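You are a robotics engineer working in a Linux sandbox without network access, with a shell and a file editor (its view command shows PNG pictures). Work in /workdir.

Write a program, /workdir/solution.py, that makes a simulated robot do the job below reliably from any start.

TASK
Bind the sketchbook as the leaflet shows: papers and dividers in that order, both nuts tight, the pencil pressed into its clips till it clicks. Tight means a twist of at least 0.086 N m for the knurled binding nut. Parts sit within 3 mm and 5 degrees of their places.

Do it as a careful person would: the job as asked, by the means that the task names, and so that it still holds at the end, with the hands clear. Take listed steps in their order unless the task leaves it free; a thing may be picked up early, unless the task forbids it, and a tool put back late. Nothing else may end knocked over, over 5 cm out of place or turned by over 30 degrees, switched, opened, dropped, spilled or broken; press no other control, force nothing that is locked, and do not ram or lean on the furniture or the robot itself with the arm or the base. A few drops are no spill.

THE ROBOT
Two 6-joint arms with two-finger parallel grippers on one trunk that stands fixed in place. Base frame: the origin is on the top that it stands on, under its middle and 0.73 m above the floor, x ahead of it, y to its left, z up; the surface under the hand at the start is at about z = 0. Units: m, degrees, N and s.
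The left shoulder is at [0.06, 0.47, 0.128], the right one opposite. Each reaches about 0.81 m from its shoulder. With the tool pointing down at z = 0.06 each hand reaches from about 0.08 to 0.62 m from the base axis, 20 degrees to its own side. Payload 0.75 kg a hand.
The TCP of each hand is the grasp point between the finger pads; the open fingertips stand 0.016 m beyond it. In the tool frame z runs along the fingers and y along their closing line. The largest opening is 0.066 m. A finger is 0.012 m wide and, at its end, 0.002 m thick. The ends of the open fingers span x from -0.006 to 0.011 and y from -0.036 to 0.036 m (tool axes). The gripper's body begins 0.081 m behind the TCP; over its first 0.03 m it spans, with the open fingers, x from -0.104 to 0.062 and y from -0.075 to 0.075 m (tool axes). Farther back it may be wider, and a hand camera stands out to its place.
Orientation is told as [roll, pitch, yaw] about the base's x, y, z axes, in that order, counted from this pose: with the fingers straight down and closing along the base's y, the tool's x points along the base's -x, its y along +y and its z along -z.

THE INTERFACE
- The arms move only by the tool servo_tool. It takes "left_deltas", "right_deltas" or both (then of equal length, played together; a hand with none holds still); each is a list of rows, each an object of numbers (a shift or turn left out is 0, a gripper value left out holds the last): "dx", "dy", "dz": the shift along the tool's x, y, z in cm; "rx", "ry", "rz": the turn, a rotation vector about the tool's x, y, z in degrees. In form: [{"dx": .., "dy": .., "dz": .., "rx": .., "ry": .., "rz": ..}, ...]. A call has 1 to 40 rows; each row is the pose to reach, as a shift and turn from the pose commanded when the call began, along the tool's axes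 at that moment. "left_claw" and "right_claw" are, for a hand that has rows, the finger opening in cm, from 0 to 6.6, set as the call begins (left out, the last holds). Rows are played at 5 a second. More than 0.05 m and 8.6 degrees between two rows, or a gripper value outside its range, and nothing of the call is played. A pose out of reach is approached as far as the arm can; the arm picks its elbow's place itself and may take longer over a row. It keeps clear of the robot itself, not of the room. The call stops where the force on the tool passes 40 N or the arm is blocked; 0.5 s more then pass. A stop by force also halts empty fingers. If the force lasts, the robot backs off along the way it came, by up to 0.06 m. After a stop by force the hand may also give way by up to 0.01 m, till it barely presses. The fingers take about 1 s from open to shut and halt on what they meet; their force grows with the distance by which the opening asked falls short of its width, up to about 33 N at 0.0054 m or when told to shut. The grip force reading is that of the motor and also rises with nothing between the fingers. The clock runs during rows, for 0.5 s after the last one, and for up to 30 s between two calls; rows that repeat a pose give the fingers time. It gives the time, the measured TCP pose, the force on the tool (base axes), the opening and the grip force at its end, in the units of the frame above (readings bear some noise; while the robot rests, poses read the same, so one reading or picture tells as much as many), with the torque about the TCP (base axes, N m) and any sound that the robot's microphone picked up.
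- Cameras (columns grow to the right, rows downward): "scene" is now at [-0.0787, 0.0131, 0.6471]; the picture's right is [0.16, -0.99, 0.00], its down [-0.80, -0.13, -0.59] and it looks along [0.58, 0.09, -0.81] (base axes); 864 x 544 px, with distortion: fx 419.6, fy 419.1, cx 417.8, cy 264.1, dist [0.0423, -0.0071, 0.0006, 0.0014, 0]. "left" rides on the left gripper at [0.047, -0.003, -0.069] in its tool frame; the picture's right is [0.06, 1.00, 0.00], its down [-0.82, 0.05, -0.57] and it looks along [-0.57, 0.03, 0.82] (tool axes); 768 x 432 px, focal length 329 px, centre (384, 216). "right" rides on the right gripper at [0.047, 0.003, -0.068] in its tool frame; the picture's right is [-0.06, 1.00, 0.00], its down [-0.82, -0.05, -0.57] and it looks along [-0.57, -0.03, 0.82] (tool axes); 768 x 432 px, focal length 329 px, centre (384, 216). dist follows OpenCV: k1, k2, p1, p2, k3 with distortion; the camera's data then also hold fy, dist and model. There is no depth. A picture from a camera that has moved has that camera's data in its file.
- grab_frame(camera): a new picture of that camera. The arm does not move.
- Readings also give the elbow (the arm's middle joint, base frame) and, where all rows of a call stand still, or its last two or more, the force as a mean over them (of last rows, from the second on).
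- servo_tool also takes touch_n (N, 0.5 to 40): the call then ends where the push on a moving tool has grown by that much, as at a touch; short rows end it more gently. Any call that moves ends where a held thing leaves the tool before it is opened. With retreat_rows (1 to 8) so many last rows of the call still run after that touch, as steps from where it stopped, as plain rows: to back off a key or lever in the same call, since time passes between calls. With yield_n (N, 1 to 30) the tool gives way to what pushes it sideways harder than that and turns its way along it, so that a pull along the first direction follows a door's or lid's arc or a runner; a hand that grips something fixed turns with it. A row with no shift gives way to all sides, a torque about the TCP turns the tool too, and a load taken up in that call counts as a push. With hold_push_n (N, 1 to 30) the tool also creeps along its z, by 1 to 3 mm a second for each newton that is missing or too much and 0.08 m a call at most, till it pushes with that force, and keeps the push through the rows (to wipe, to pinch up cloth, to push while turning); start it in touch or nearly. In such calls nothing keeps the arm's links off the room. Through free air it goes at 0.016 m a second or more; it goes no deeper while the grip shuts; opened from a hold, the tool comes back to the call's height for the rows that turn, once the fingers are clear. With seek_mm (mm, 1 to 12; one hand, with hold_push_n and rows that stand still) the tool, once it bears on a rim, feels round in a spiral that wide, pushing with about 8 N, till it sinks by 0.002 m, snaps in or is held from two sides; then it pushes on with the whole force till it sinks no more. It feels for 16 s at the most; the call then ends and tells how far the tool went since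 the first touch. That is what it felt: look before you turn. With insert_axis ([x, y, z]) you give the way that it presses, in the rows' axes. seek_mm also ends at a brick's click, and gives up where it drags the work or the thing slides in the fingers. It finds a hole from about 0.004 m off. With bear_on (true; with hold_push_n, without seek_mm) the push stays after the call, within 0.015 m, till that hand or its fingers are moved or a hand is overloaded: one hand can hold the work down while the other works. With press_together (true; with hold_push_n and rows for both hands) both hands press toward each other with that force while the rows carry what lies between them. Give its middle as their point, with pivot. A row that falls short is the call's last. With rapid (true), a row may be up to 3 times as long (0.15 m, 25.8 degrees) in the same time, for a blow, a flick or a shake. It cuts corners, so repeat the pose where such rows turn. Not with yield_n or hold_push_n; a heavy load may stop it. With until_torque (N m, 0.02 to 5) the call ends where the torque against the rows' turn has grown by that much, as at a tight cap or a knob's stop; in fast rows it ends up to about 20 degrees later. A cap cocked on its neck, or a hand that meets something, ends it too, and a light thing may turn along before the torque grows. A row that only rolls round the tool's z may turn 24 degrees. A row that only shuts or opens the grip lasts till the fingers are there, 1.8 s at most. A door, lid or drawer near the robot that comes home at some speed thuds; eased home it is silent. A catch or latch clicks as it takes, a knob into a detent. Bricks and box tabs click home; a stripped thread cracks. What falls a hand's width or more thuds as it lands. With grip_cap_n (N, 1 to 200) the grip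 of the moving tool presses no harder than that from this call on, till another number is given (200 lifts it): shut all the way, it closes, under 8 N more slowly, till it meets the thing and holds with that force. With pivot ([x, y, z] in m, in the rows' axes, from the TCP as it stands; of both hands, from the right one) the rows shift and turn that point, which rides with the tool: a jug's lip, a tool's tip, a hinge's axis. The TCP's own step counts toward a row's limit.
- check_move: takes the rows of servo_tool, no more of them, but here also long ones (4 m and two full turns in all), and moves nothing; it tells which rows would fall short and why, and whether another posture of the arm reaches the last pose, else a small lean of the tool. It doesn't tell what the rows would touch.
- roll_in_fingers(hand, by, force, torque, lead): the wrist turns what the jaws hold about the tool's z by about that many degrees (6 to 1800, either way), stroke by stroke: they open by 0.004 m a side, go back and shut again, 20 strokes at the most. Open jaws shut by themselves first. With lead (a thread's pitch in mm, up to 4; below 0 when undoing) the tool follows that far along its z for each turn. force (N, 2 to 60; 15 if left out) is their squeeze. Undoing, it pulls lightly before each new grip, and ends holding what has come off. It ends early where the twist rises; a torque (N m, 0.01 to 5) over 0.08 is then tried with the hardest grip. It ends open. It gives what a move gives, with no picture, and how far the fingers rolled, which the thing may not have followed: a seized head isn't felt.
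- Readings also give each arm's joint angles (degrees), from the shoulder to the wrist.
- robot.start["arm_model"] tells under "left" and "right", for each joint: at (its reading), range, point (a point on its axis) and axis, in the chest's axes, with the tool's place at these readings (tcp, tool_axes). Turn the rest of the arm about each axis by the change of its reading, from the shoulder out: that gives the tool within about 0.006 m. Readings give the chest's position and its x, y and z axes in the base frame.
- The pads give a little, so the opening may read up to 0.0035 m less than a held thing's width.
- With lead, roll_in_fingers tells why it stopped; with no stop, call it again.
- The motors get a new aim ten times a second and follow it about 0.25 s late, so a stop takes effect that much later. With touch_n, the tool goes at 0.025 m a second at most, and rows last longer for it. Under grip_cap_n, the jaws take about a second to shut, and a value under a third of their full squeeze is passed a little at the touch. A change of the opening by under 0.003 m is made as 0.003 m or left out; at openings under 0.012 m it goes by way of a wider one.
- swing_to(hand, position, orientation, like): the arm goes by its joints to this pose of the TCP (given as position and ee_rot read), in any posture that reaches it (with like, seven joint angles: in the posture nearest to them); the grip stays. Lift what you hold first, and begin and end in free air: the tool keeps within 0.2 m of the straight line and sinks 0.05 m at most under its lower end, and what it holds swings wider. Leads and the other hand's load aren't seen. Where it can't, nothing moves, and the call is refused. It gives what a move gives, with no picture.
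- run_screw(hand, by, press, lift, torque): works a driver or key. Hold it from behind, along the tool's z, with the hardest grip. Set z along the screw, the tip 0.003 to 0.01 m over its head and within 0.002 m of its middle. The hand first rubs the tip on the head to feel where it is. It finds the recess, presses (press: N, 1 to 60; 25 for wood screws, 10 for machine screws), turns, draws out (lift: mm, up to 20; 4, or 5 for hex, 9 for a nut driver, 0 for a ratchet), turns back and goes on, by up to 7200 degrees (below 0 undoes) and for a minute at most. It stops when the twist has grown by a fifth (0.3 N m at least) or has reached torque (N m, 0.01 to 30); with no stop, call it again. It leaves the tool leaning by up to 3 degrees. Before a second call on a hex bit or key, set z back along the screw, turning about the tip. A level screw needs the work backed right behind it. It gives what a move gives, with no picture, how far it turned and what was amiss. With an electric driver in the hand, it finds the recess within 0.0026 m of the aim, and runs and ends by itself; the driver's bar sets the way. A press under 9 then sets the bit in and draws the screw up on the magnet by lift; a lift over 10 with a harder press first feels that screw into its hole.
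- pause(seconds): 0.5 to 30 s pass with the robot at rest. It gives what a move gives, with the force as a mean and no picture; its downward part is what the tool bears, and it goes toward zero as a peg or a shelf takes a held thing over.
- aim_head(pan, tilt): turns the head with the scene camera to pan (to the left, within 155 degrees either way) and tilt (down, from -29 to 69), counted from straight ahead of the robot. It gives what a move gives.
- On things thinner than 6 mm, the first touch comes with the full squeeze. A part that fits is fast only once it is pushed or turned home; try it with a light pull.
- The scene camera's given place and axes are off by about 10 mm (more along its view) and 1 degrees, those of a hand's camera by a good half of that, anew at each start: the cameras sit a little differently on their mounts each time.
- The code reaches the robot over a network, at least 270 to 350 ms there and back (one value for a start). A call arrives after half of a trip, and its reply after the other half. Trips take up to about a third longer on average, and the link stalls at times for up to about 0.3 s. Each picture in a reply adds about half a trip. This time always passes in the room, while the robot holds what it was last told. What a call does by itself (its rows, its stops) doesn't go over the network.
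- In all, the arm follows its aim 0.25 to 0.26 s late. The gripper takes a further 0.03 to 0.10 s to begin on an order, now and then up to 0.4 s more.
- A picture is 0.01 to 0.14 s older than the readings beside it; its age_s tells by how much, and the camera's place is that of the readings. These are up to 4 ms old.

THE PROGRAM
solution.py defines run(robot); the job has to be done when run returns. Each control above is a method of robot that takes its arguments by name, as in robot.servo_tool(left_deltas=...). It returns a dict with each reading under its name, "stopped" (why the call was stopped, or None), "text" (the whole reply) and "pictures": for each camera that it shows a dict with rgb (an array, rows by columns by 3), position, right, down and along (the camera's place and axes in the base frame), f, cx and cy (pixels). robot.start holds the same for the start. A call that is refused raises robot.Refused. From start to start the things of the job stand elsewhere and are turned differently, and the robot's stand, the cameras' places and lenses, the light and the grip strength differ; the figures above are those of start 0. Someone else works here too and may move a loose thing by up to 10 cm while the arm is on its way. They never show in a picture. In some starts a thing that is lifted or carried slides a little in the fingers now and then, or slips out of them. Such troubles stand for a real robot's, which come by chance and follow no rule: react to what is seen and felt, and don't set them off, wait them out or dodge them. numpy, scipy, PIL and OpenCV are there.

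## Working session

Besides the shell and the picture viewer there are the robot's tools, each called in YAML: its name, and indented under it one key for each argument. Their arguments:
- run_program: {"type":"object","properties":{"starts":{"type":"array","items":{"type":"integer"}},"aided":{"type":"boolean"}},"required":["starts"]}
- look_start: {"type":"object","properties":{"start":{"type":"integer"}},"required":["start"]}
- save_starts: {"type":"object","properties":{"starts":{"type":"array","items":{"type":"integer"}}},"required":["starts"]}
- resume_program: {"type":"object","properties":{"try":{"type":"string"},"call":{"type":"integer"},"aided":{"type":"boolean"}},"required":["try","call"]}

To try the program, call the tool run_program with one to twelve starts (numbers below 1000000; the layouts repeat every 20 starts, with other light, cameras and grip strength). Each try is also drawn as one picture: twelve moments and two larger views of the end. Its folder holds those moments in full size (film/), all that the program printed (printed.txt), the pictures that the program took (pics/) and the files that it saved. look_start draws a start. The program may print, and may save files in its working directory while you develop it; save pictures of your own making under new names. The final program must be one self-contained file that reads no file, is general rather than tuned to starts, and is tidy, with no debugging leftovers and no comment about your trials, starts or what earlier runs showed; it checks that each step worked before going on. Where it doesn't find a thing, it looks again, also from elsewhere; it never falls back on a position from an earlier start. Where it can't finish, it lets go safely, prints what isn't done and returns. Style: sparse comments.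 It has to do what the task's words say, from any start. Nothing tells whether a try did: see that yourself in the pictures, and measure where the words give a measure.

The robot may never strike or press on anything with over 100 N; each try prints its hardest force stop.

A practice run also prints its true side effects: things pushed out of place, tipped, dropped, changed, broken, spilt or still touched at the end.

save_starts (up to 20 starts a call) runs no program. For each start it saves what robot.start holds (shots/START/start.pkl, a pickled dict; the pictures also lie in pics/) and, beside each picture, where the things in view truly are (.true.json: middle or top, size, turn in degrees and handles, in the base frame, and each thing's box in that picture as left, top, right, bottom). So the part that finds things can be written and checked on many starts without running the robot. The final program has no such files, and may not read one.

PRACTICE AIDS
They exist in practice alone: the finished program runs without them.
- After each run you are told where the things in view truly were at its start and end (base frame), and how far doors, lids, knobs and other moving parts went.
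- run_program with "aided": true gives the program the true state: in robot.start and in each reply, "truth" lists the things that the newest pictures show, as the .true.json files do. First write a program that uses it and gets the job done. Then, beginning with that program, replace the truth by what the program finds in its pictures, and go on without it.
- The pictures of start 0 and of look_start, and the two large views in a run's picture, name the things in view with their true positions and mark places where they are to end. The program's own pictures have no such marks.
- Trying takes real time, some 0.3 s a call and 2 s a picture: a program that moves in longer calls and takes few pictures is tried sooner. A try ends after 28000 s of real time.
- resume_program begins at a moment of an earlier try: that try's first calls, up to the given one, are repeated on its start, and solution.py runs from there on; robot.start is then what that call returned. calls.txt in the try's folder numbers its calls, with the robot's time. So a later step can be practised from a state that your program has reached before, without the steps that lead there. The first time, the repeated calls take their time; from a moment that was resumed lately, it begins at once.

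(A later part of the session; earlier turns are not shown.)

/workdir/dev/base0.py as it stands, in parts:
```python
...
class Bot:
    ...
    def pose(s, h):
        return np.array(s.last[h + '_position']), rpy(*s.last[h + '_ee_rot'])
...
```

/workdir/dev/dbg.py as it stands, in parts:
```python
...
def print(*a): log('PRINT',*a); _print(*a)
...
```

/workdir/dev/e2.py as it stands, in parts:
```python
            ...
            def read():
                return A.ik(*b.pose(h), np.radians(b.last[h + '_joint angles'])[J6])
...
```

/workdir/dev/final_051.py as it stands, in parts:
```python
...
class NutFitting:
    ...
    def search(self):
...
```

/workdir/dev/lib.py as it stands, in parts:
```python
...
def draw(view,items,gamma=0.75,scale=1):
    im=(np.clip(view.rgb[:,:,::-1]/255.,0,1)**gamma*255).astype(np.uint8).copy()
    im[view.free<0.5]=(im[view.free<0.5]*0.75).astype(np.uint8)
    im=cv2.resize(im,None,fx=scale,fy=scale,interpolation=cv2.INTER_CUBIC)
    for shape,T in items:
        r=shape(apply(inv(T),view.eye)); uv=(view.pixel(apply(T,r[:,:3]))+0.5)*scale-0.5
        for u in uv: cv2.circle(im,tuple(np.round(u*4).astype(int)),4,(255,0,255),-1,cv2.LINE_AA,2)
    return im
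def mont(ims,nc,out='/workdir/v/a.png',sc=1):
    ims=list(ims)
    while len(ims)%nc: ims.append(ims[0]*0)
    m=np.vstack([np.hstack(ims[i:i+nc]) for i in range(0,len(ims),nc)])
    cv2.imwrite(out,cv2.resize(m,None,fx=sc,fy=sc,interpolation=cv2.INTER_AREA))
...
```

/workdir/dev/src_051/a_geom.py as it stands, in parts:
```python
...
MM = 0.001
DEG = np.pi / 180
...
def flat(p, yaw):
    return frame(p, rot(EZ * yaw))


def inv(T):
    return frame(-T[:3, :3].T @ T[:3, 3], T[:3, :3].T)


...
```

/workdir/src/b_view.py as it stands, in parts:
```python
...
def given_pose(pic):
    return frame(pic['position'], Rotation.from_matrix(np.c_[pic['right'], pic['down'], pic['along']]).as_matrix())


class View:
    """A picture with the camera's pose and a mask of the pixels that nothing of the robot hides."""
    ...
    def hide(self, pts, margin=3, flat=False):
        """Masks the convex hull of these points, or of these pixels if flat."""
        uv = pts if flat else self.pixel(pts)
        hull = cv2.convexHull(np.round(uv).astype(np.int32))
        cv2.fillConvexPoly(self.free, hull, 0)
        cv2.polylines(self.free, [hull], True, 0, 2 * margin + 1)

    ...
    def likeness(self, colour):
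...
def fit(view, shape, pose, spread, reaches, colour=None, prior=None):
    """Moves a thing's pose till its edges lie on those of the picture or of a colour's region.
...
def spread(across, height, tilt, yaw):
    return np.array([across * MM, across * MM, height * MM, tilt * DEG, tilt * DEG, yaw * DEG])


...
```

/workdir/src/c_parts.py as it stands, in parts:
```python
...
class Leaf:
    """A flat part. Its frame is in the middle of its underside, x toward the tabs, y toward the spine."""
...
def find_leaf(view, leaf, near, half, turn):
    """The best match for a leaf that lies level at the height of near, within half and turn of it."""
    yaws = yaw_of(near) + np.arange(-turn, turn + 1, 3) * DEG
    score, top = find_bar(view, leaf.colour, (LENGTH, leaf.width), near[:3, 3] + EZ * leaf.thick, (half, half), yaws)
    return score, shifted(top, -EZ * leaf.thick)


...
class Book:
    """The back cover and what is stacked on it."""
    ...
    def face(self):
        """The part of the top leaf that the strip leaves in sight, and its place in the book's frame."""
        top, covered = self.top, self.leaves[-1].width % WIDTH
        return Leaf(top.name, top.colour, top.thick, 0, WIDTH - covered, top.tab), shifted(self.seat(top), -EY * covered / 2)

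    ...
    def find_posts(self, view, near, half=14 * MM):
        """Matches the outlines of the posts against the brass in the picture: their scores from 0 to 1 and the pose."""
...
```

```bash
cd /workdir && cat > /tmp/t77.py <<'E'
exec(open('/workdir/dev/lib.py').read())
import json
def load(run,n):
    j=json.load(open(f'/workdir/runs/{run}/pics/{n}.json')); j['rgb']=cv2.imread(f'/workdir/runs/{run}/pics/{n}.png')[:,:,::-1].copy()
    v=View(j,given_pose(j))
    v.hide(np.array([[268,170],[272,200],[150,432],[-300,432],[-300,370]]),flat=True)
    v.hide(np.array([[492,183],[484,210],[545,432],[1000,432],[1000,420]]),flat=True)
    return v
b=Book(); b.leaves+=[Leaf('white block', 'white', 8 * MM, 20), Leaf('red divider', 'red', 2 * MM, 8, tab=True),Leaf('brown block', 'brown', 8 * MM, 20), Leaf('yellow divider', 'yellow', 2 * MM, 8, tab=True),Leaf('black block', 'black', 8 * MM, 20)]
ims=[]
for n in ['280_left','282_left','332_left','334_left']:
    v=load('051_start77',n); face,seat=b.face()
    b.pose=flat([0.225,0.04,0],-90*DEG)
    sc,g=find_leaf(v,face,b.pose@seat,0.05,12)
    f=b.fit(v,g@inv(seat),spread(10,10,4,4))
    print(n,v.eye,sc,g[:3,3]*1e3,f.pose[:3,3]*1e3,f.share,b.find_posts(v,f.pose,3*MM)[0])
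    ims+=[draw(v,[(b.shape,f.pose)]),np.dstack([(v.likeness('black')*255).astype('u1')]*3)]
mont(ims,2,sc=0.8)
E
python /tmp/t77.py
python - <<'E'
import cv2,numpy as np
ns=['470','479','484','490','493','495','498','510','513','515','517','519']
ims=[cv2.resize(cv2.imread('/workdir/runs/051_start90/pics/%s_left.png'%n),None,fx=.66,fy=.66,interpolation=cv2.INTER_AREA) for n in ns]
for i,n in zip(ims,ns): cv2.putText(i,n,(5,20),0,0.7,(0,0,255),2)
cv2.imwrite('/workdir/v/b.png',np.vstack([np.hstack(ims[i:i+3]) for i in (0,3,6,9)]))
E
for n in 470 479 484 490 493 495 498 510 513; do cat runs/051_start90/pics/${n}_left.json; echo; done; sed -n 425,475p runs/051_start90/calls.txt | tr '\n' ';'
```

```text
280_left [0.22 0.16 0.18] 0.6140260100364685 [225.  43.  24.] [224.38  41.58   2.06] 0.908256880733945 [np.float32(0.9817739), np.float32(0.72728616)]
282_left [0.22 0.15 0.14] 0.6210921406745911 [223.5  89.5  24. ] [224.75  87.79   0.73] 0.4939759036144578 [np.float32(2.1511833e-05), np.float32(0.00010271651)]
332_left [0.22 0.12 0.18] 0.5849890112876892 [225.   4.  24.] [223.62   2.21   2.31] 0.9357798165137615 [np.float32(0.9796153), np.float32(0.53610283)]
334_left [0.22 0.06 0.14] 0.7721948027610779 [220.5  29.5  24. ] [218.25  30.23   0.85] 0.5984251968503937 [np.float32(0.0), np.float32(0.00015752862)]
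{"position": [0.2292, 0.1407, 0.158], "right": [0.9977, 0.0657, -0.0168], "down": [0.0628, -0.8002, 0.5964], "along": [0.0257, -0.5961, -0.8025], "f": 329.1, "cx": 384.0, "cy": 216.0, "age_s": 0.041}
{"position": [0.4026, 0.1972, 0.2477], "right": [-0.0566, 0.9977, -0.0387], "down": [0.8167, 0.0685, 0.573], "along": [0.5743, 0.0009, -0.8187], "f": 329.1, "cx": 384.0, "cy": 216.0, "age_s": 0.041}
{"position": [0.5644, 0.1633, 0.1529], "right": [0.0654, -0.9974, 0.0305], "down": [-0.8161, -0.0358, 0.5768], "along": [-0.5743, -0.0627, -0.8163], "f": 329.1, "cx": 384.0, "cy": 216.0, "age_s": 0.037}
{"position": [0.5059, 0.1449, 0.1544], "right": [0.9983, 0.0575, -0.0036], "down": [0.048, -0.7967, 0.6025], "along": [0.0317, -0.6017, -0.7981], "f": 329.1, "cx": 384.0, "cy": 216.0, "age_s": 0.029}
{"position": [0.1602, 0.2588, 0.1513], "right": [0.9971, 0.0754, -0.0149], "down": [0.0692, -0.7973, 0.5996], "along": [0.0332, -0.5989, -0.8001], "f": 329.1, "cx": 384.0, "cy": 216.0, "age_s": 0.032}
{"position": [0.122, 0.2053, 0.1547], "right": [-0.076, 0.9967, -0.0301], "down": [0.8251, 0.0798, 0.5593], "along": [0.56, 0.0177, -0.8283], "f": 329.1, "cx": 384.0, "cy": 216.0, "age_s": 0.042}
{"position": [0.218, 0.2155, 0.1526], "right": [0.0736, -0.9969, 0.0289], "down": [-0.8096, -0.0428, 0.5855], "along": [-0.5824, -0.0665, -0.8101], "f": 329.1, "cx": 384.0, "cy": 216.0, "age_s": 0.026}
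{"position": [0.2113, 0.1404, 0.1842], "right": [0.9975, 0.068, -0.0169], "down": [0.0645, -0.798, 0.5992], "along": [0.0272, -0.5988, -0.8005], "f": 329.1, "cx": 384.0, "cy": 216.0, "age_s": 0.034}
{"position": [0.0902, 0.1967, 0.248], "right": [-0.0692, 0.9973, -0.0265], "down": [0.8283, 0.0722, 0.5556], "along": [0.556, 0.0165, -0.831], "f": 329.1, "cx": 384.0, "cy": 216.0, "age_s": 0.029}
425 841.7 s servo_tool;426 842.0 s grab_frame;427 850.8 s servo_tool;428 851.9 s swing_to;429 852.2 s grab_frame;430 858.7 s servo_tool;431 859.0 s grab_frame;432 865.8 s servo_tool;433 866.1 s grab_frame;434 872.6 s servo_tool;435 872.9 s grab_frame;436 879.9 s servo_tool;437 880.2 s grab_frame;438 886.5 s servo_tool;439 886.8 s grab_frame;440 893.3 s servo_tool;441 893.6 s grab_frame;442 904.0 s servo_tool;443 905.4 s servo_tool;444 905.7 s grab_frame;445 913.1 s servo_tool;446 914.9 s servo_tool;447 916.8 s servo_tool;448 918.8 s servo_tool;449 920.6 s servo_tool;450 921.6 s swing_to;451 923.6 s servo_tool;452 925.5 s servo_tool;453 926.5 s swing_to;454 930.5 s servo_tool;455 932.4 s servo_tool;456 932.7 s grab_frame;457 938.4 s servo_tool;458 938.7 s grab_frame;459 944.3 s servo_tool;460 944.6 s grab_frame;461 950.4 s servo_tool;462 950.7 s grab_frame;463 956.4 s servo_tool;464 956.8 s grab_frame;465 965.9 s servo_tool;466 966.2 s grab_frame;467 972.5 s servo_tool;468 972.8 s grab_frame;469 979.4 s servo_tool;470 979.7 s grab_frame;471 986.2 s servo_tool;472 986.5 s grab_frame;473 994.1 s servo_tool;474 994.4 s grab_frame;475 1000.9 s servo_tool;
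```

View /workdir/v/a.png

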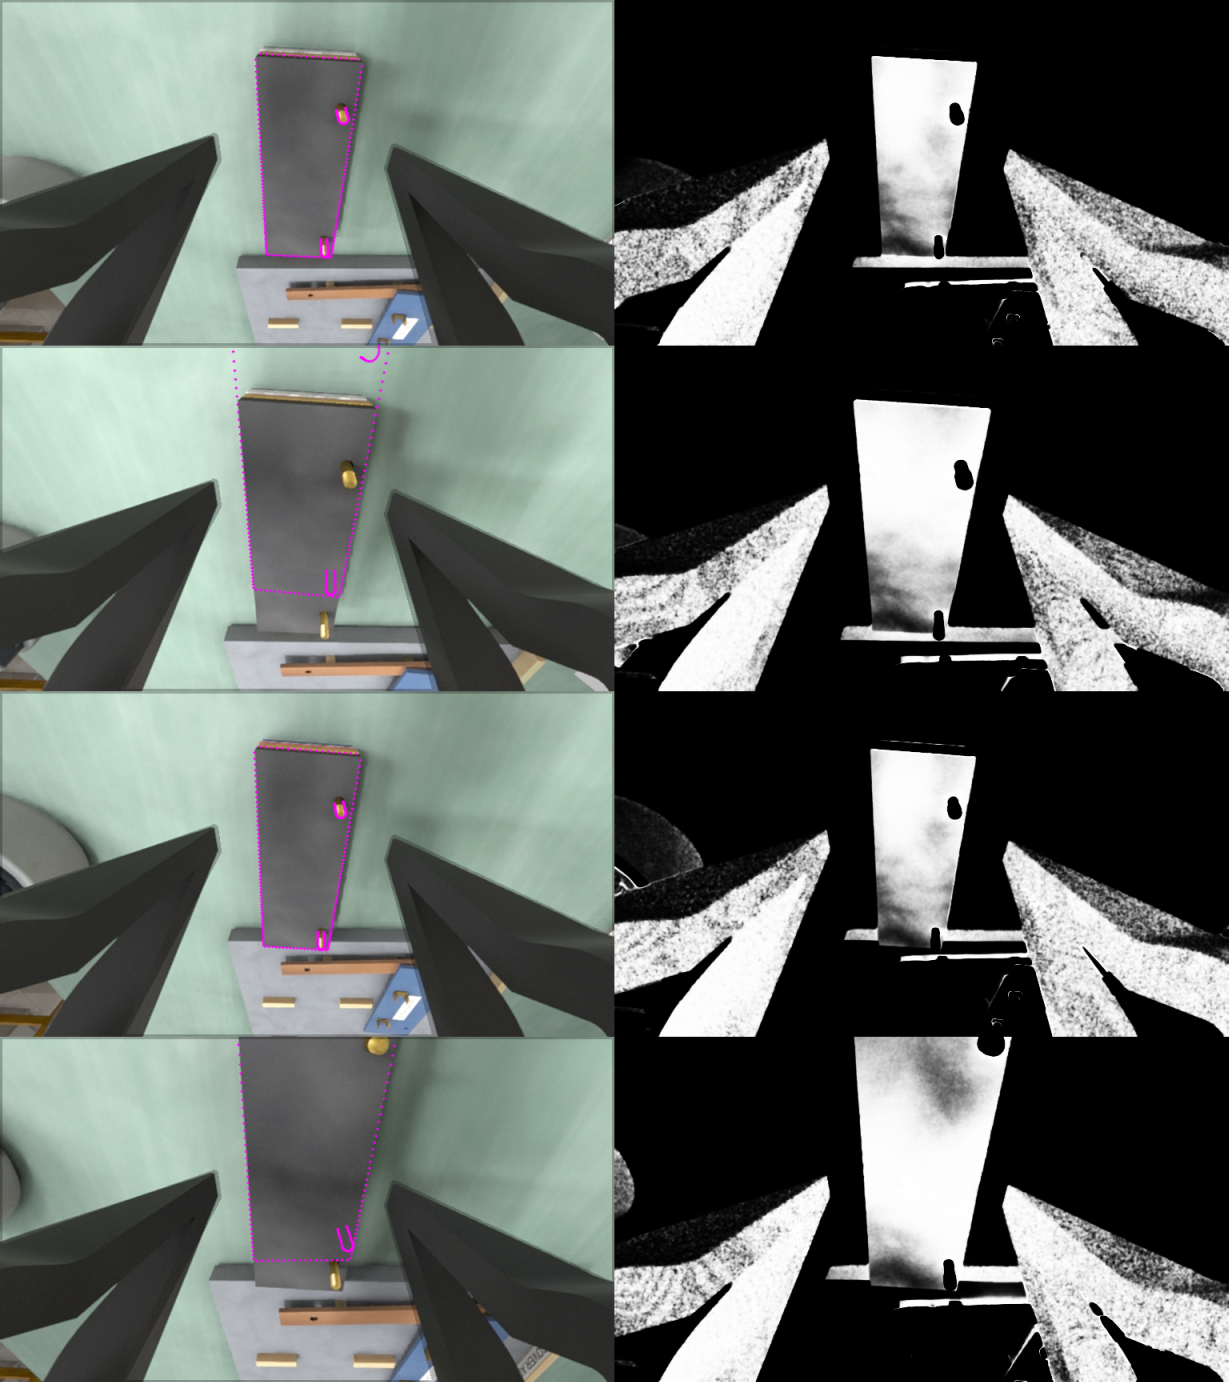

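View /workdir/v/b.png

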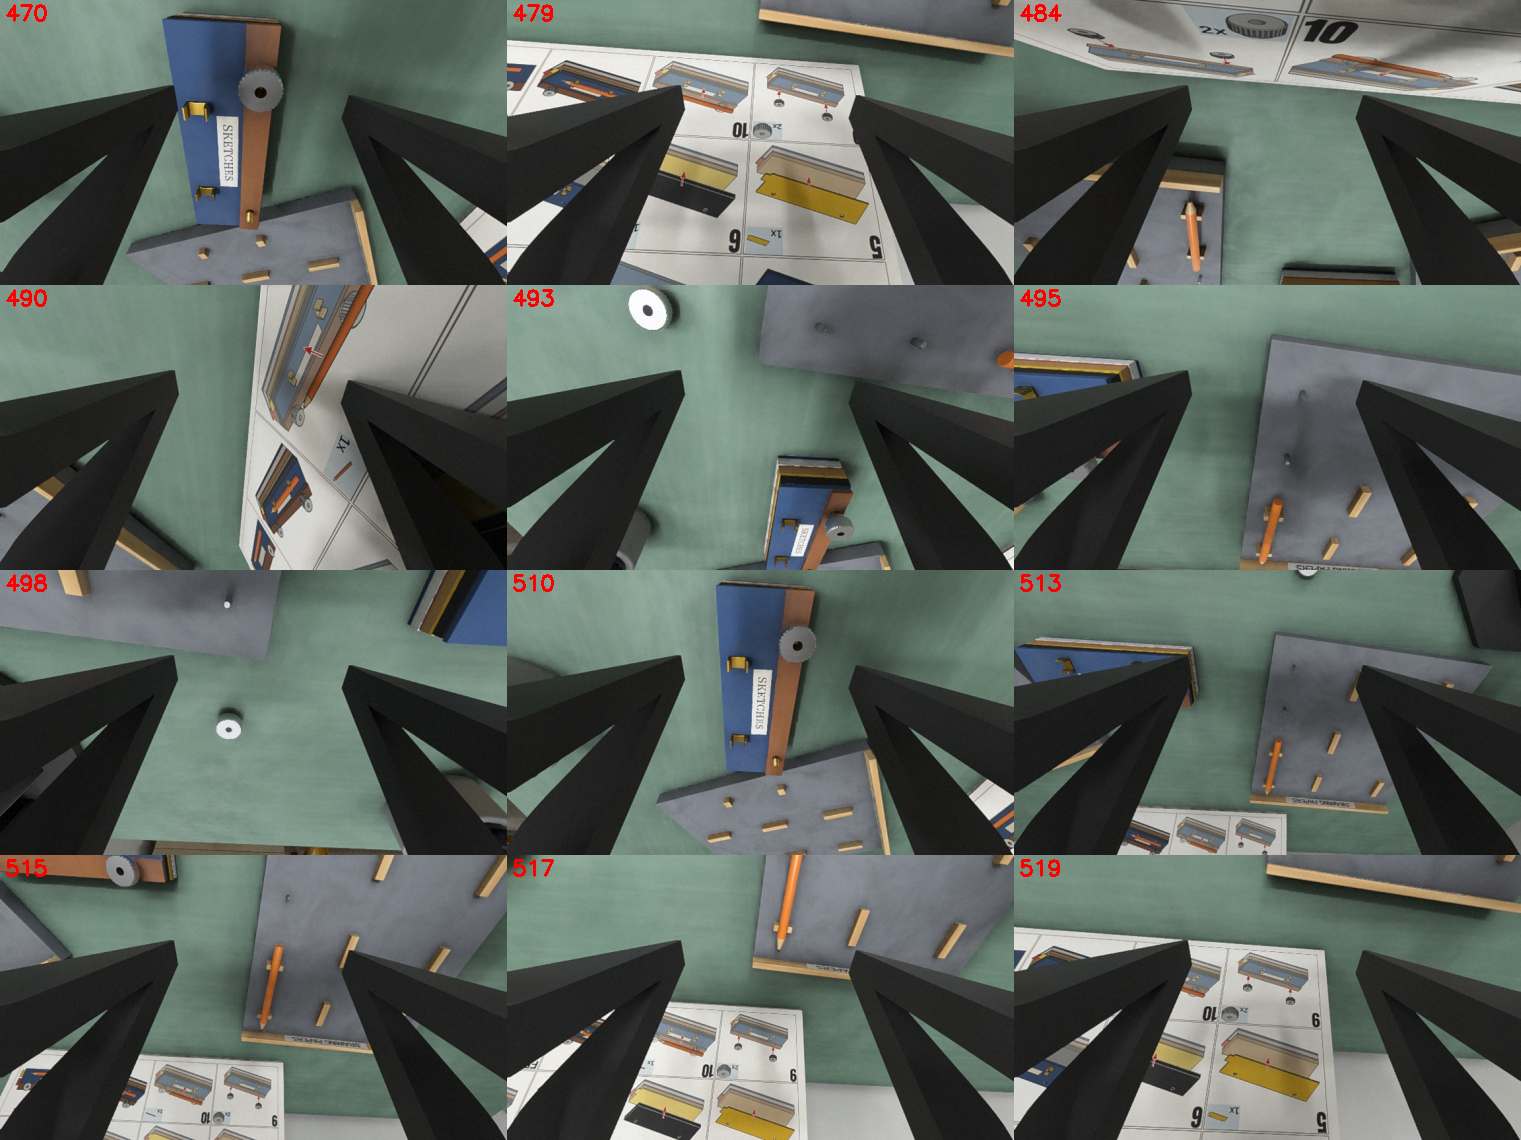

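```bash
cd /workdir && cat > solution.py <<'E'
def run(robot):
    for k, v in robot.start.items():
        if k not in ('pictures', 'arm_model'):
            print(k, v)
    robot.grab_frame(camera='left')
    robot.aim_head(pan=45, tilt=62)
    robot.grab_frame(camera='scene')
E
cat src/c_small.py; cat runs/051_start90/pics/498_left.json
```

```text
# The nut's frame is in the middle of its knurled head, with z up and the collar below.
NUT_RADIUS, NUT_HALF, COLLAR_RADIUS, NUT_FOOT, BORE = np.array([10.3, 4.5, 6.7, 8.5, 2.88]) * MM
BOARD = 18 * MM
TIPPED = 51.5 * DEG
NUT_FACE = np.vstack([ring(EZ * NUT_HALF, 9.9 * MM, 36), ring(EZ * NUT_HALF, BORE, 24)])
NUT_EDGES = np.vstack([NUT_FACE, ring(-EZ * NUT_HALF, NUT_RADIUS, 24), ring(-EZ * NUT_FOOT, COLLAR_RADIUS, 24),
                       ring(-EZ * NUT_FOOT, BORE, 18)]
                      + [line(p[:3] - EZ * NUT_HALF, p[:3] + EZ * NUT_HALF, p[6:], 2.9 * MM)
                         for p in ring(0, NUT_RADIUS, 16)])


def nut_edges(eye):
    """The nut's rims and ribs that it doesn't hide itself."""
    rays = NUT_EDGES[:, None, :3] + unit(eye - NUT_EDGES[:, :3])[:, None] * np.array([0.7, 1.5, 3, 6, 10])[:, None] * MM
    radius, z = np.linalg.norm(rays[..., :2], axis=2), rays[..., 2]
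    solid = (z < NUT_HALF) & (z > -NUT_FOOT) & (radius < np.where(z > -NUT_HALF, NUT_RADIUS, COLLAR_RADIUS))
    return NUT_EDGES[~solid.any(1)]


def fit_nut(view, guesses, room):
    return max((fit(view, lambda eye: NUT_FACE, T, room, (8, 4, 2.5, 2)) for T in guesses), key=lambda found: found.hits)


def relief(view, pose):
    """How far the face of a nut that seems to be upright is from plain; the collar of one upside down shows in it."""
    rings = np.array([ring(EZ * NUT_HALF, r * MM, 28)[:, :3] for r in (5, 5.7, 6.4, 7.1, 7.8)])
    light = sample(view.tone[..., 2], view.pixel(apply(pose, rings)))
    return float(np.sqrt(np.mean(np.diff(light, 2, axis=0) ** 2)))


def right_way_up(views, nut):
    """Decides, for a nut that lies on one of its faces, which one that is."""
    floor = nut[2, 3] - (NUT_FOOT if nut[2, 2] > 0 else NUT_HALF)
    upright = frame([*nut[:2, 3], floor + NUT_FOOT])
    reliefs = [relief(view, fit_nut(view, [upright], spread(2, 0.7, 0.5, 0.01)).pose) for view in views]
    log('  relief', reliefs)  #D
    return upright if min(reliefs) < 0.025 else frame([*nut[:2, 3], floor + NUT_HALF], rot(EY * np.pi))


def nut_rests(step):
    """The ways a nut can rest, as turns and heights over its floor: upright, upside down, tipped, on its side."""
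    yield np.eye(3), NUT_FOOT
    yield rot(EY * np.pi), NUT_HALF
    for tilt in (TIPPED, 90 * DEG):
        for azimuth in np.arange(0, 360, step) * DEG:
            yield rot(EZ * azimuth) @ rot(EY * tilt), NUT_RADIUS * np.sin(tilt) + NUT_HALF * np.cos(tilt)


def nut_scores(view, pose, shifts):
    """How well the picture's edges run as those of a nut at this pose, for each shift of it."""
    rows = nut_edges(apply(inv(pose), view.eye))
    at, uv = view.pixel(apply(pose, rows[:, :3])), view.pixel(pose[:3, 3])
    along = view.pixel(apply(pose, rows[:, :3] + MM * rows[:, 3:6])) - at
    weight, angle = np.linalg.norm(along, axis=1), 2 * np.arctan2(along[:, 1], along[:, 0])
    places = view.pixel(pose[:3, 3] + shifts) - uv
    size, reach = (int(min(np.abs(d).max(), 150)) + 2 for d in (at - uv, places))
    x, y = np.clip(np.round(at - uv + size).astype(int), 0, 2 * size).T
    patch = sample(view.grain()[..., :2], uv + np.mgrid[-size - reach:size + reach + 1, -size - reach:size + reach + 1].T)
    axis = view.pixel(apply(pose, EZ * MM)) - uv
    lengthwise = np.cos(angle - 2 * np.arctan2(axis[1], axis[0])) > 0
    scores = []
    for part in (weight * lengthwise, weight * ~lengthwise):
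        template = np.zeros((2 * size + 1, 2 * size + 1, 2), np.float32)
        np.add.at(template, (y, x), -np.c_[np.cos(angle), np.sin(angle)] * (part / max(part.sum(), 1))[:, None])
        scores.append(sample(cv2.matchTemplate(patch, template, cv2.TM_CCORR), places + reach))
    return 0.75 * np.min(scores, 0) + 0.25 * np.max(scores, 0)


def match_nut(views, near, half, step=15, floors=(0, BOARD)):
    """The best match for a nut that the first view shows near this point."""
    shifts = np.mgrid[-20:21, -20:21, 0:1].T[0] * half / 20
    best = (-1.0, None)
    for floor in floors:
        for R, height in nut_rests(step):
            pose = frame(views[0].ground(views[0].pixel(near), floor + height), R)
            scores = [nut_scores(view, pose, shifts) for view in views]
            scores = np.mean(scores[:1] + [cv2.dilate(score, np.ones((5, 5))) for score in scores[1:]], 0)
            k = np.unravel_index(np.argmax(scores), scores.shape)
            if scores[k] > best[0]:
                best = (float(scores[k]), shifted(pose, shifts[k]))
    return best


def find_nuts(view, allowed, count=12):
    """Matches for nuts where edges of all directions come together, the best first."""
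    scale = view.focal[0] / norm(view.ground(view.centre - [0, 120], BOARD) - view.eye)
    grain = cv2.GaussianBlur(view.grain(), (0, 0), 0.7 * NUT_RADIUS * scale)
    chroma = np.hypot(view.tone[..., 0], view.tone[..., 1])
    grey = cv2.GaussianBlur(step(0.22 - chroma, 0.04), (0, 0), 0.5 * NUT_RADIUS * scale)
    busy = (grain[..., 2] - 0.7 * np.linalg.norm(grain[..., :2], axis=2)) * grey * view.free
    peaks = np.argwhere((busy == cv2.dilate(busy, np.ones((11, 11)))) & (busy > 0.06))
    places = [view.ground(uv, BOARD) for uv in peaks[np.argsort(-busy[tuple(peaks.T)])][:, ::-1]]
    white = view.likeness('white')
    places = [p for p in places if allowed(p) and sample(white, view.pixel(ring(p, 17 * MM, 16)[:, :3])).mean() < 0.5]
    return [match_nut([view], p, 10 * MM, 24) for p in places[:count]]


def lowest(pose, pts):
    return apply(pose, pts)[:, 2].min()


def blocked(views, pts):
    """Which points no picture shows in front of the bare table or, if they lie higher than it, of a board."""
    seen, free = np.zeros(len(pts), bool), np.zeros(len(pts), bool)
    for view in views:
        shown, uv = view.shows(pts), view.pixel(pts)
        a, b, _ = sample(view.tone, uv).T
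        seen |= shown
        free |= shown & np.where(pts[:, 2] > BOARD, a - b < 0.15, sample(view.likeness('table'), uv) > 0.3)
    return seen & ~free


# The pencil's frame is in its middle, with x toward the tip.
PENCIL_HALF, PENCIL_RADIUS, PENCIL_CONE = 60 * MM, 4 * MM, 15 * MM
PENCIL_BOX = box(2 * PENCIL_HALF, 2 * PENCIL_RADIUS, -PENCIL_RADIUS, PENCIL_RADIUS)
CLIPPED = np.array([0, -15, 42]) * MM


def pencil_outline(eye):
    blunt, neck = -EX * PENCIL_HALF, EX * (PENCIL_HALF - PENCIL_CONE)
    rows = [rod(blunt, neck, PENCIL_RADIUS, eye)]
    for end, out in ((blunt, -EX), (neck, EX)):
        side = unit(np.cross(EX, eye - end))
        bulge = -np.sign((eye - end) @ out) * unit(np.cross(side, EX)) * PENCIL_RADIUS * 0.9
        rows.append(line(end + bulge - 2 * MM * side, end + bulge + 2 * MM * side, out, 0.6 * MM))
    return np.vstack(rows)


def pencil_cone(eye):
    neck = EX * (PENCIL_HALF - PENCIL_CONE)
    side = unit(np.cross(EX, eye - neck))
    return np.vstack([line(neck + s * PENCIL_RADIUS * side, EX * PENCIL_HALF, s * side, MM)[2:-2] for s in (1, -1)])


def fit_pencil(view, guess, room):
    rough = fit(view, pencil_outline, guess, room, (14, 9, 5), 'orange')
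    return fit(view, pencil_outline, rough.pose, room, (3.5, 2.5), prior=guess)


def find_barrel(view, middle, half, yaws, res=MM):
    return find_bar(view, 'orange', (2 * PENCIL_HALF - PENCIL_CONE, 2 * PENCIL_RADIUS), middle, half, yaws, res)


def locate_pencil(view, near, half, room):
    """How clearly the sharpened end of a pencil near this pose shows, and the pencil's fit."""
    barrel = find_barrel(view, near[:3, 3], (half, half), yaw_of(near) + np.arange(-10, 10.5) * DEG)[1]
    found = fit_pencil(view, barrel @ frame(EX * PENCIL_CONE / 2), room)
    ways = found.pose, turned(found.pose) @ frame(EX * PENCIL_CONE)
    shifts = np.mgrid[-4:5, -2:3, 0:1].reshape(3, -1).T[:, None] * 0.5 * MM
    cones = [alignment(view, pencil_cone(apply(inv(T), view.eye)), T, shifts).max() for T in ways]
    found.pose = ways[np.argmax(cones)]
    return max(cones), found
{"position": [0.218, 0.2155, 0.1526], "right": [0.0736, -0.9969, 0.0289], "down": [-0.8096, -0.0428, 0.5855], "along": [-0.5824, -0.0665, -0.8101], "f": 329.1, "cx": 384.0, "cy": 216.0, "age_s": 0.026}
```

resume_program:
  try: "051_start90"
  call: 445

```text
start 90: the program ran to its end; ended at 916 s after 3 calls; force stops 1, the hardest at 40 N; side effects: book leaflet is still touched; picture: runs/052_start90/film.png
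truly, at the start (base frame, m): back cover middle [0.283, 0.085, 0.025], turned -55.0 degrees; white paper block middle [0.301, 0.351, 0.03], turned -93.0 degrees; red divider card middle [0.277, -0.212, 0.027], turned -63.0 degrees; brown paper block middle [0.388, 0.346, 0.03], turned -93.0 degrees; yellow divider card middle [0.2, -0.251, 0.027], turned -63.0 degrees; black paper block middle [0.214, 0.356, 0.03], turned -93.0 degrees; front cover middle [0.356, -0.173, 0.033], turned -63.0 degrees; walnut spine strip middle [0.222, -0.1, 0.028], turned 27.0 degrees; knurled binding nut middle [0.102, 0.231, 0.007], turned -128.0 degrees; knurled binding nut middle [0.247, 0.197, 0.01], turned 87.0 degrees; orange pocket pencil middle [0.355, 0.223, 0.029], turned -3.0 degrees; cover parts board middle [0.27, -0.183, 0.016], turned -63.0 degrees; leaflet middle [0.568, 0.092, 0.133], turned -90.0 degrees; paper parts board middle [0.305, 0.321, 0.016], turned -93.0 degrees
truly, at the end (base frame, m): back cover middle [0.217, 0.041, 0.025], turned -89.0 degrees; white paper block middle [0.217, 0.041, 0.008], turned -89.0 degrees; red divider card middle [0.217, 0.036, 0.013], turned -89.0 degrees; brown paper block middle [0.217, 0.041, 0.018], turned -89.0 degrees; yellow divider card middle [0.218, 0.037, 0.023], turned -89.0 degrees; black paper block middle [0.218, 0.041, 0.028], turned -89.0 degrees; front cover middle [0.217, 0.041, 0.039], turned -89.0 degrees; walnut spine strip middle [0.237, 0.042, 0.038], turned 91.0 degrees; knurled binding nut middle [0.102, 0.231, 0.007], turned -129.0 degrees; knurled binding nut middle [0.236, 0.096, 0.051], turned -133.0 degrees; orange pocket pencil middle [0.355, 0.223, 0.029], turned -3.0 degrees; leaflet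 middle [0.604, 0.056, 0.133], turned -90.0 degrees; cover parts board middle [0.27, -0.183, 0.016], turned -63.0 degrees; paper parts board middle [0.305, 0.321, 0.016], turned -93.0 degrees
stopped stopped in row 23 (left hand): the force on the tool passed its limit at 40 N (the readings are from after the stop); the commanded pose is now the measured one
text time_s: 913.1
left_position: [0.5091, 0.2029, 0.0878]
left_ee_rot: [-1.5, -1.8, -89.7]
left_force: [14.4, -9.0, 9.0]
left_mean force: [-34.27, 15.81, 2.94]
left_torque: [0.35, 0.21, 0.01]
left_opening: 0.0649
left_grasp_force: 0.1
left_joint angles: [29.9, 36.8, 0.0, 61.9, 2.3, 81.7, -60.2]
left_elbow: [0.2571, 0.3571, 0.3329]
right_position: [0.308, -0.3251, 0.153]
right_ee_rot: [-0.4, -0.9, 92.6]
right_force: [0.7, 0.7, -0.5]
right_mean force: [-0.56, 0.47, -0.54]
right_torque: [0.0, -0.01, 0.02]
right_opening: 0.066
right_grasp_force: 0.1
right_joint angles: [29.8, -12.0, 0.0, 117.7, 0.7, 73.6, -63.0]
right_elbow: [0.056, -0.472, 0.4339]
left joints allow a turn about the tool's z of: [110.0, -230.0]
chest position: [-0.0001, 0.0, 0.128]
chest axes: [[1.0, 0.0, 0.0001], [0.0, 1.0, 0.0], [-0.0001, 0.0, 1.0]]
head pan, tilt: [0.1, 55.0]
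stops so far: 1, the hardest at 40 N
stopped in row 23 (left hand): the force on the tool passed its limit at 40 N (the readings are from after the stop); the commanded pose is now the measured one
time_s 913.1
left_position [0.5091, 0.2029, 0.0878]
left_ee_rot [-1.5, -1.8, -89.7]
left_force [14.4, -9.0, 9.0]
left_mean force [-34.27, 15.81, 2.94]
left_torque [0.35, 0.21, 0.01]
left_opening 0.0649
left_grasp_force 0.1
left_joint angles [29.9, 36.8, 0.0, 61.9, 2.3, 81.7, -60.2]
left_elbow [0.2571, 0.3571, 0.3329]
right_position [0.308, -0.3251, 0.153]
right_ee_rot [-0.4, -0.9, 92.6]
right_force [0.7, 0.7, -0.5]
right_mean force [-0.56, 0.47, -0.54]
right_torque [0.0, -0.01, 0.02]
right_opening 0.066
right_grasp_force 0.1
right_joint angles [29.8, -12.0, 0.0, 117.7, 0.7, 73.6, -63.0]
right_elbow [0.056, -0.472, 0.4339]
left joints allow a turn about the tool's z of [110.0, -230.0]
chest position [-0.0001, 0.0, 0.128]
chest axes [[1.0, 0.0, 0.0001], [0.0, 1.0, 0.0], [-0.0001, 0.0, 1.0]]
head pan, tilt [0.1, 55.0]
stops so far 1, the hardest at 40 N
stopped in row 23 (left hand) the force on the tool passed its limit at 40 N (the readings are from after the stop); the commanded pose is now the measured one
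```

View /workdir/runs/052_start90/film.png

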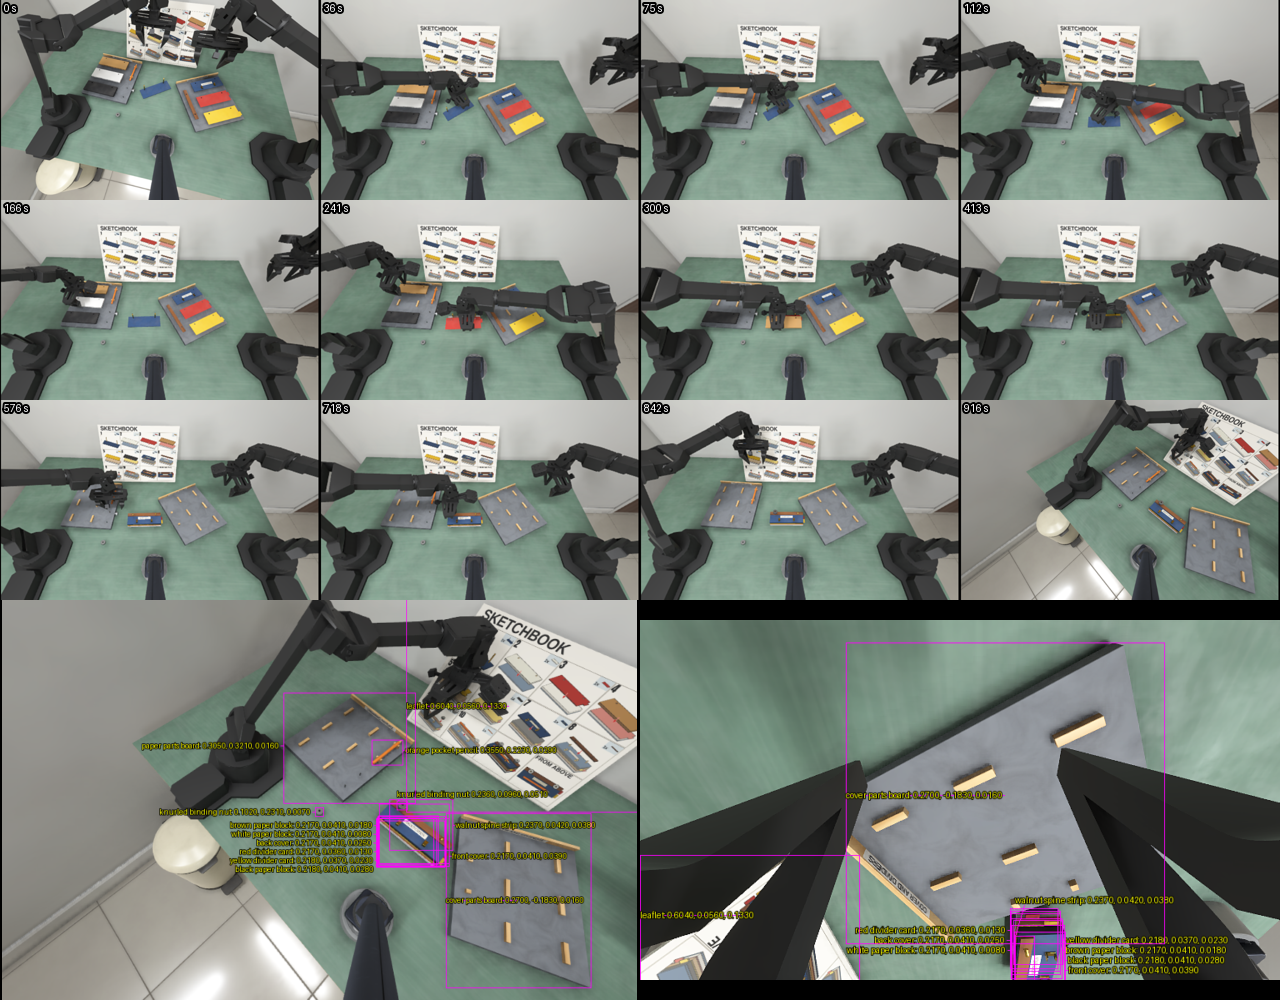

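```bash
cd /workdir && cp dev/final_051.py solution.py && python - <<'E'
import json,glob,re,numpy as np,os
T={}
for d in sorted(glob.glob('shots/*'),key=lambda s:int(s.split('/')[1])):
    f=glob.glob(d+'/pics/*scene*.true.json')
    if not f: continue
    j=json.load(open(f[0])); s=int(d.split('/')[1])
    if s==0: print(str(j)[:600])
    things=j if isinstance(j,list) else j.get('things',j)
    L=[t for t in things if 'leaflet' in t['name']]
    N=[t for t in things if 'nut' in t['name']]
    if L:
        T[s%20]=L[0]; print(s,{k:v for k,v in L[0].items() if k not in('name','box')},[np.round(n['middle'],3).tolist() for n in N])
for f in sorted(glob.glob('runs/04[4-8]*/log.txt')):
    s=int(re.search(r'start(\d+)',f).group(1)); t=open(f).read()
    v=re.findall(r'leaflet\s+([\d.]+)',t); sh=re.findall(r'scene shift\s+\[?\s*(-?[\d.]+)',t)
    if v and s%20 in T: print(f[5:17],v,sh,'foot',round(T[s%20]['middle'][0]*1e3-68))
E
```

```text
{'time_s': 0.0, 'things': [{'name': 'back cover', 'centre': [0.323, -0.001, 0.025], 'size': [0.16, 0.056, 0.05], 'yaw': -157.0, 'tilt': 0, 'foot_top_z': [0.0, 0.05], 'box': [434, 257, 491, 343]}, {'name': 'white paper block', 'centre': [0.346, 0.312, 0.03], 'size': [0.16, 0.056, 0.008], 'yaw': -82.0, 'tilt': 0, 'foot_top_z': [0.026, 0.034], 'box': [246, 245, 339, 273]}, {'name': 'red divider card', 'centre': [0.358, -0.272, 0.027], 'size': [0.168, 0.056, 0.002], 'yaw': -89.0, 'tilt': 0, 'foot_top_z': [0.026, 0.028], 'box': [569, 276, 674, 316]}, {'name': 'brown paper block', 'centre': [0.433, Traceback (most recent call last):
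  File "<stdin>", line 12, in <module>
KeyError: 'middle'
```

```bash
cd /workdir && cat src/h_pencil.py; grep -n "leaflet" src/*.py | grep -v "#D"
```

```text
class Clipping:
    """Lays the pencil on its clips, tip toward the tabs, and presses it in."""

    def __init__(self, bench):
        self.bench, self.book = bench, bench.book
        self.arm, self.held = bench.left, None

    def __call__(self, again):
        self.bench.square_book(self.arm)
        lies = self.see_on_book() if self.held is not None else None
        for _ in range(5):
            if self.in_place(lies, 3 * MM) and (self.clicked() or self.press()):
                return check(self.in_place(self.see_on_book(), 3 * MM), 'the pencil is not in its place')
            pencil = self.pick(self.find() if lies is None else self.book.pose @ lies)
            if self.in_place(lies, 12 * MM):
                self.book.pose = level(pencil @ inv(lies), 0)
                self.arm.move(shifted(self.arm.tool, EZ * 14 * MM), pace=0.01)
            else:
                self.bring()
            self.lay()
            lies = self.see_on_book()
        raise Trouble('the pencil does not click into its clips')

    @staticmethod
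    def in_place(lies, within):
        return lies is not None and np.abs(lies[:3, 3] - CLIPPED)[:2].max() < within and abs(yaw_of(lies)) < 4 * DEG

    def clicked(self):
        return self.held is not None and any(sound in self.arm.heard for sound in ('snap', 'click'))

    def look_across(self, thing):
        """A picture in which a long thing runs from side to side, so that both its ends show."""
        bench, arm = self.bench, self.arm
        ways = [hand_down([*thing[:2, 3], 0.11], yaw_of(thing) + k * 90 * DEG) @ frame(-EX * 0.012) for k in (1, -1)]
        ways = [T for T in ways if bench.fits(arm, T, bench.leaflet)]
        check(ways, 'the pencil is out of reach')
        bench.travel(arm, min(ways, key=lambda T: abs(arm.solve(T)[5])))
        return arm.look()

    def find(self):
        bench = self.bench
        bench.survey()
        strip = self.book.leaves[-1]
        bench.scene.hide(apply(self.book.pose @ self.book.seat(strip), strip.corners()))
        score, seen = find_barrel(bench.scene, np.array([0.3, 0, 0.025]), (0.24, 0.52), np.arange(-90, 90, 2) * DEG, 2 * MM)
        log('pencil', score, seen[:3, 3] * 1e3, yaw_of(seen) / DEG)  #D
        check(score > 0.25, 'the pencil is not in sight')
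        self.arm = bench.nearer(seen[:3, 3])
        view = self.look_across(seen)

        def match(z):
            return locate_pencil(view, level(seen, z), 0.04, spread(8, 4, 0.5, 3))
        rough = max((match(z * MM) for z in (4, 13, 22, 29, 42)), key=lambda m: m[0] * m[1].share)[1]
        cone, found = match(rough.pose[2, 3])
        log('  pencil', cone, found.share, rough.pose[2, 3] * 1e3, found.pose[:3, 3] * 1e3, rotvec(found.pose[:3, :3]) / DEG)  #D
        keep('pencil', view, T=found.pose, shape='pencil_outline')  #D
        check(cone > 0.5 and found.share > 0.4, 'the pencil is not where it was')
        return level(found.pose, max(found.pose[2, 3], PENCIL_RADIUS))

    def pick(self, pencil):
        arm = self.arm

        def grip_pose():
            below = min(4.5 * MM, pencil[2, 3] - 0.5 * MM)
            return hand_down(pencil[:3, 3] + EZ * (TIP - below), yaw_of(turned(pencil, arm.sign < 0)))
        self.bench.travel(arm, shifted(grip_pose(), EZ * 0.028))
        view = arm.look()
        found = fit_pencil(view, pencil, spread(3, 0.5, 0.5, 3))
        log('  along', found.share, gap(pencil, found.pose) * U6)  #D
        keep('pencil', view, T=found.pose, shape='pencil_outline')  #D
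        check(found.share > 0.4, 'the pencil is not where it was')
        pencil = level(found.pose, pencil[2, 3])
        arm.grip(20 * MM)
        arm.land(grip_pose(), short=0.5 * MM)
        log('  at', arm.miss(grip_pose()) * U6)  #D
        self.held = inv(arm.tool) @ pencil
        self.held[1, 3] = 0
        arm.seize(2 * PENCIL_RADIUS, 200, 'pencil')
        arm.heard = ''
        return pencil

    def over(self, z):
        return self.book.pose @ frame(CLIPPED + EZ * z) @ inv(self.held)

    def see_held(self):
        arm, view = self.arm, self.arm.look()
        found = fit_pencil(view, arm.tool @ self.held, spread(1, 1.5, 2, 2))
        log('  held', found.share, gap(self.held, inv(arm.tool) @ found.pose) * U6)  #D
        keep('pencil held', view, T=found.pose, shape='pencil_outline')  #D
        check(arm.opening > 4 * MM and found.share > 0.4, 'the pencil is not in the fingers')
        view.hide(apply(found.pose, PENCIL_BOX))
        return view

    def bring(self):
        arm, book = self.arm, self.book
        self.bench.travel(arm, self.over(55 * MM) @ frame(EX * 0.05), 0.09)
        self.bench.see_book(arm, view=self.see_held(), least=0.18)
        arm.move(self.over(16 * MM), pace=0.015)
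        view = self.see_held()
        found = fit(view, book.shape, book.pose, spread(2, 1, 0.5, 1), (6, 3.5, 2.5))
        log('  close', found.share, gap(book.pose, found.pose) * U6)  #D
        keep('close', view, T=found.pose, n=8, nuts=dict(book.nuts))  #D
        book.pose = level(found.pose, 0)

    def lay(self):
        arm, goal = self.arm, self.over(2 * MM)
        arm.land(goal, self.held[:3, 3], 0.5 * MM, 1.5 * MM, 12 * MM)
        log('  laid', arm.miss(goal) * U6, truth('pencil', 'front'))  #D
        arm.release(18 * MM)
        arm.move(raised(arm.tool, 0.085), pace=0.012)
        arm.grip(OPEN)

    def see_on_book(self):
        """The pencil's pose in the book's frame if it lies about along its clips; else None."""
        view = self.look_across(self.book.pose)
        self.bench.see_book(self.arm, view=view)
        cone, found = locate_pencil(view, self.book.pose @ frame(CLIPPED), 0.025, spread(3, 0.5, 0.3, 2))
        pose = inv(self.book.pose) @ found.pose
        log('  on book', cone, found.share, pose[:3, 3] * 1e3, rotvec(pose[:3, :3]) / DEG, truth('pencil', 'front'))  #D
        keep('on book', view, T=found.pose, shape='pencil_outline')  #D
        return level(pose, pose[2, 3]) if cone > 0.5 and found.share > 0.4 else None

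    def press(self):
        """Presses ever harder with the ends of both fingers, which lie across the pencil; gives whether it clicked."""
        arm = self.arm
        tips, hand = np.array([3.5 * MM, 0, TIP]), frame([0, 0, 0], arm.tool[:3, :3])
        goal = shifted(hand, apply(self.book.pose, CLIPPED + EZ * PENCIL_RADIUS) - apply(hand, tips))
        arm.grip(16 * MM)
        arm.land(goal, tips, 1.5 * MM, 2 * MM)
        for push in (16, 24, 31):
            if not self.clicked():
                arm.press(push)
                log('  press', push, arm.miss(goal, tips) * U6, arm.reply[arm.side + '_force'], truth('pencil'))  #D
        arm.move(shifted(arm.tool, EZ * 0.03), pace=0.01)
        arm.grip(OPEN)
        return self.clicked()
src/e_job.py:26:        self.scene, self.scene_shift, self.leaflet = None, np.zeros(3), None
src/e_job.py:51:    def fits(self, arm, tool, leaflet):
src/e_job.py:52:        """Whether the arm reaches this pose with its gripper's body clear of the leaflet and the book."""
src/e_job.py:54:        return ((body[:, 0] - LEAFLET_SLOPE * body[:, 2]).max() < leaflet
src/e_job.py:81:        self.leaflet = grid[0, np.argmax(white.mean(0) > 0.4), 0]
src/e_job.py:90:            label = label * np.where(places[..., 0] > self.leaflet + 10 * MM, 0.4, 1)
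src/e_job.py:243:        self.leaflet += shift[0]
src/g_nuts.py:48:            return 0.04 < p[0] < bench.leaflet + 0.06 and abs(p[1]) < 0.55
src/g_nuts.py:74:            if bench.fits(arm, goal, max(bench.leaflet - 10 * MM, near[0] + 10 * MM)):
src/g_nuts.py:114:            leaflet = max(bench.leaflet - 5 * MM, nut[0, 3] + 10 * MM)
src/g_nuts.py:115:            if not all(bench.fits(arm, backed(tool, d), leaflet) for d in (0, 0.03)):
src/h_pencil.py:37:        ways = [T for T in ways if bench.fits(arm, T, bench.leaflet)]
```

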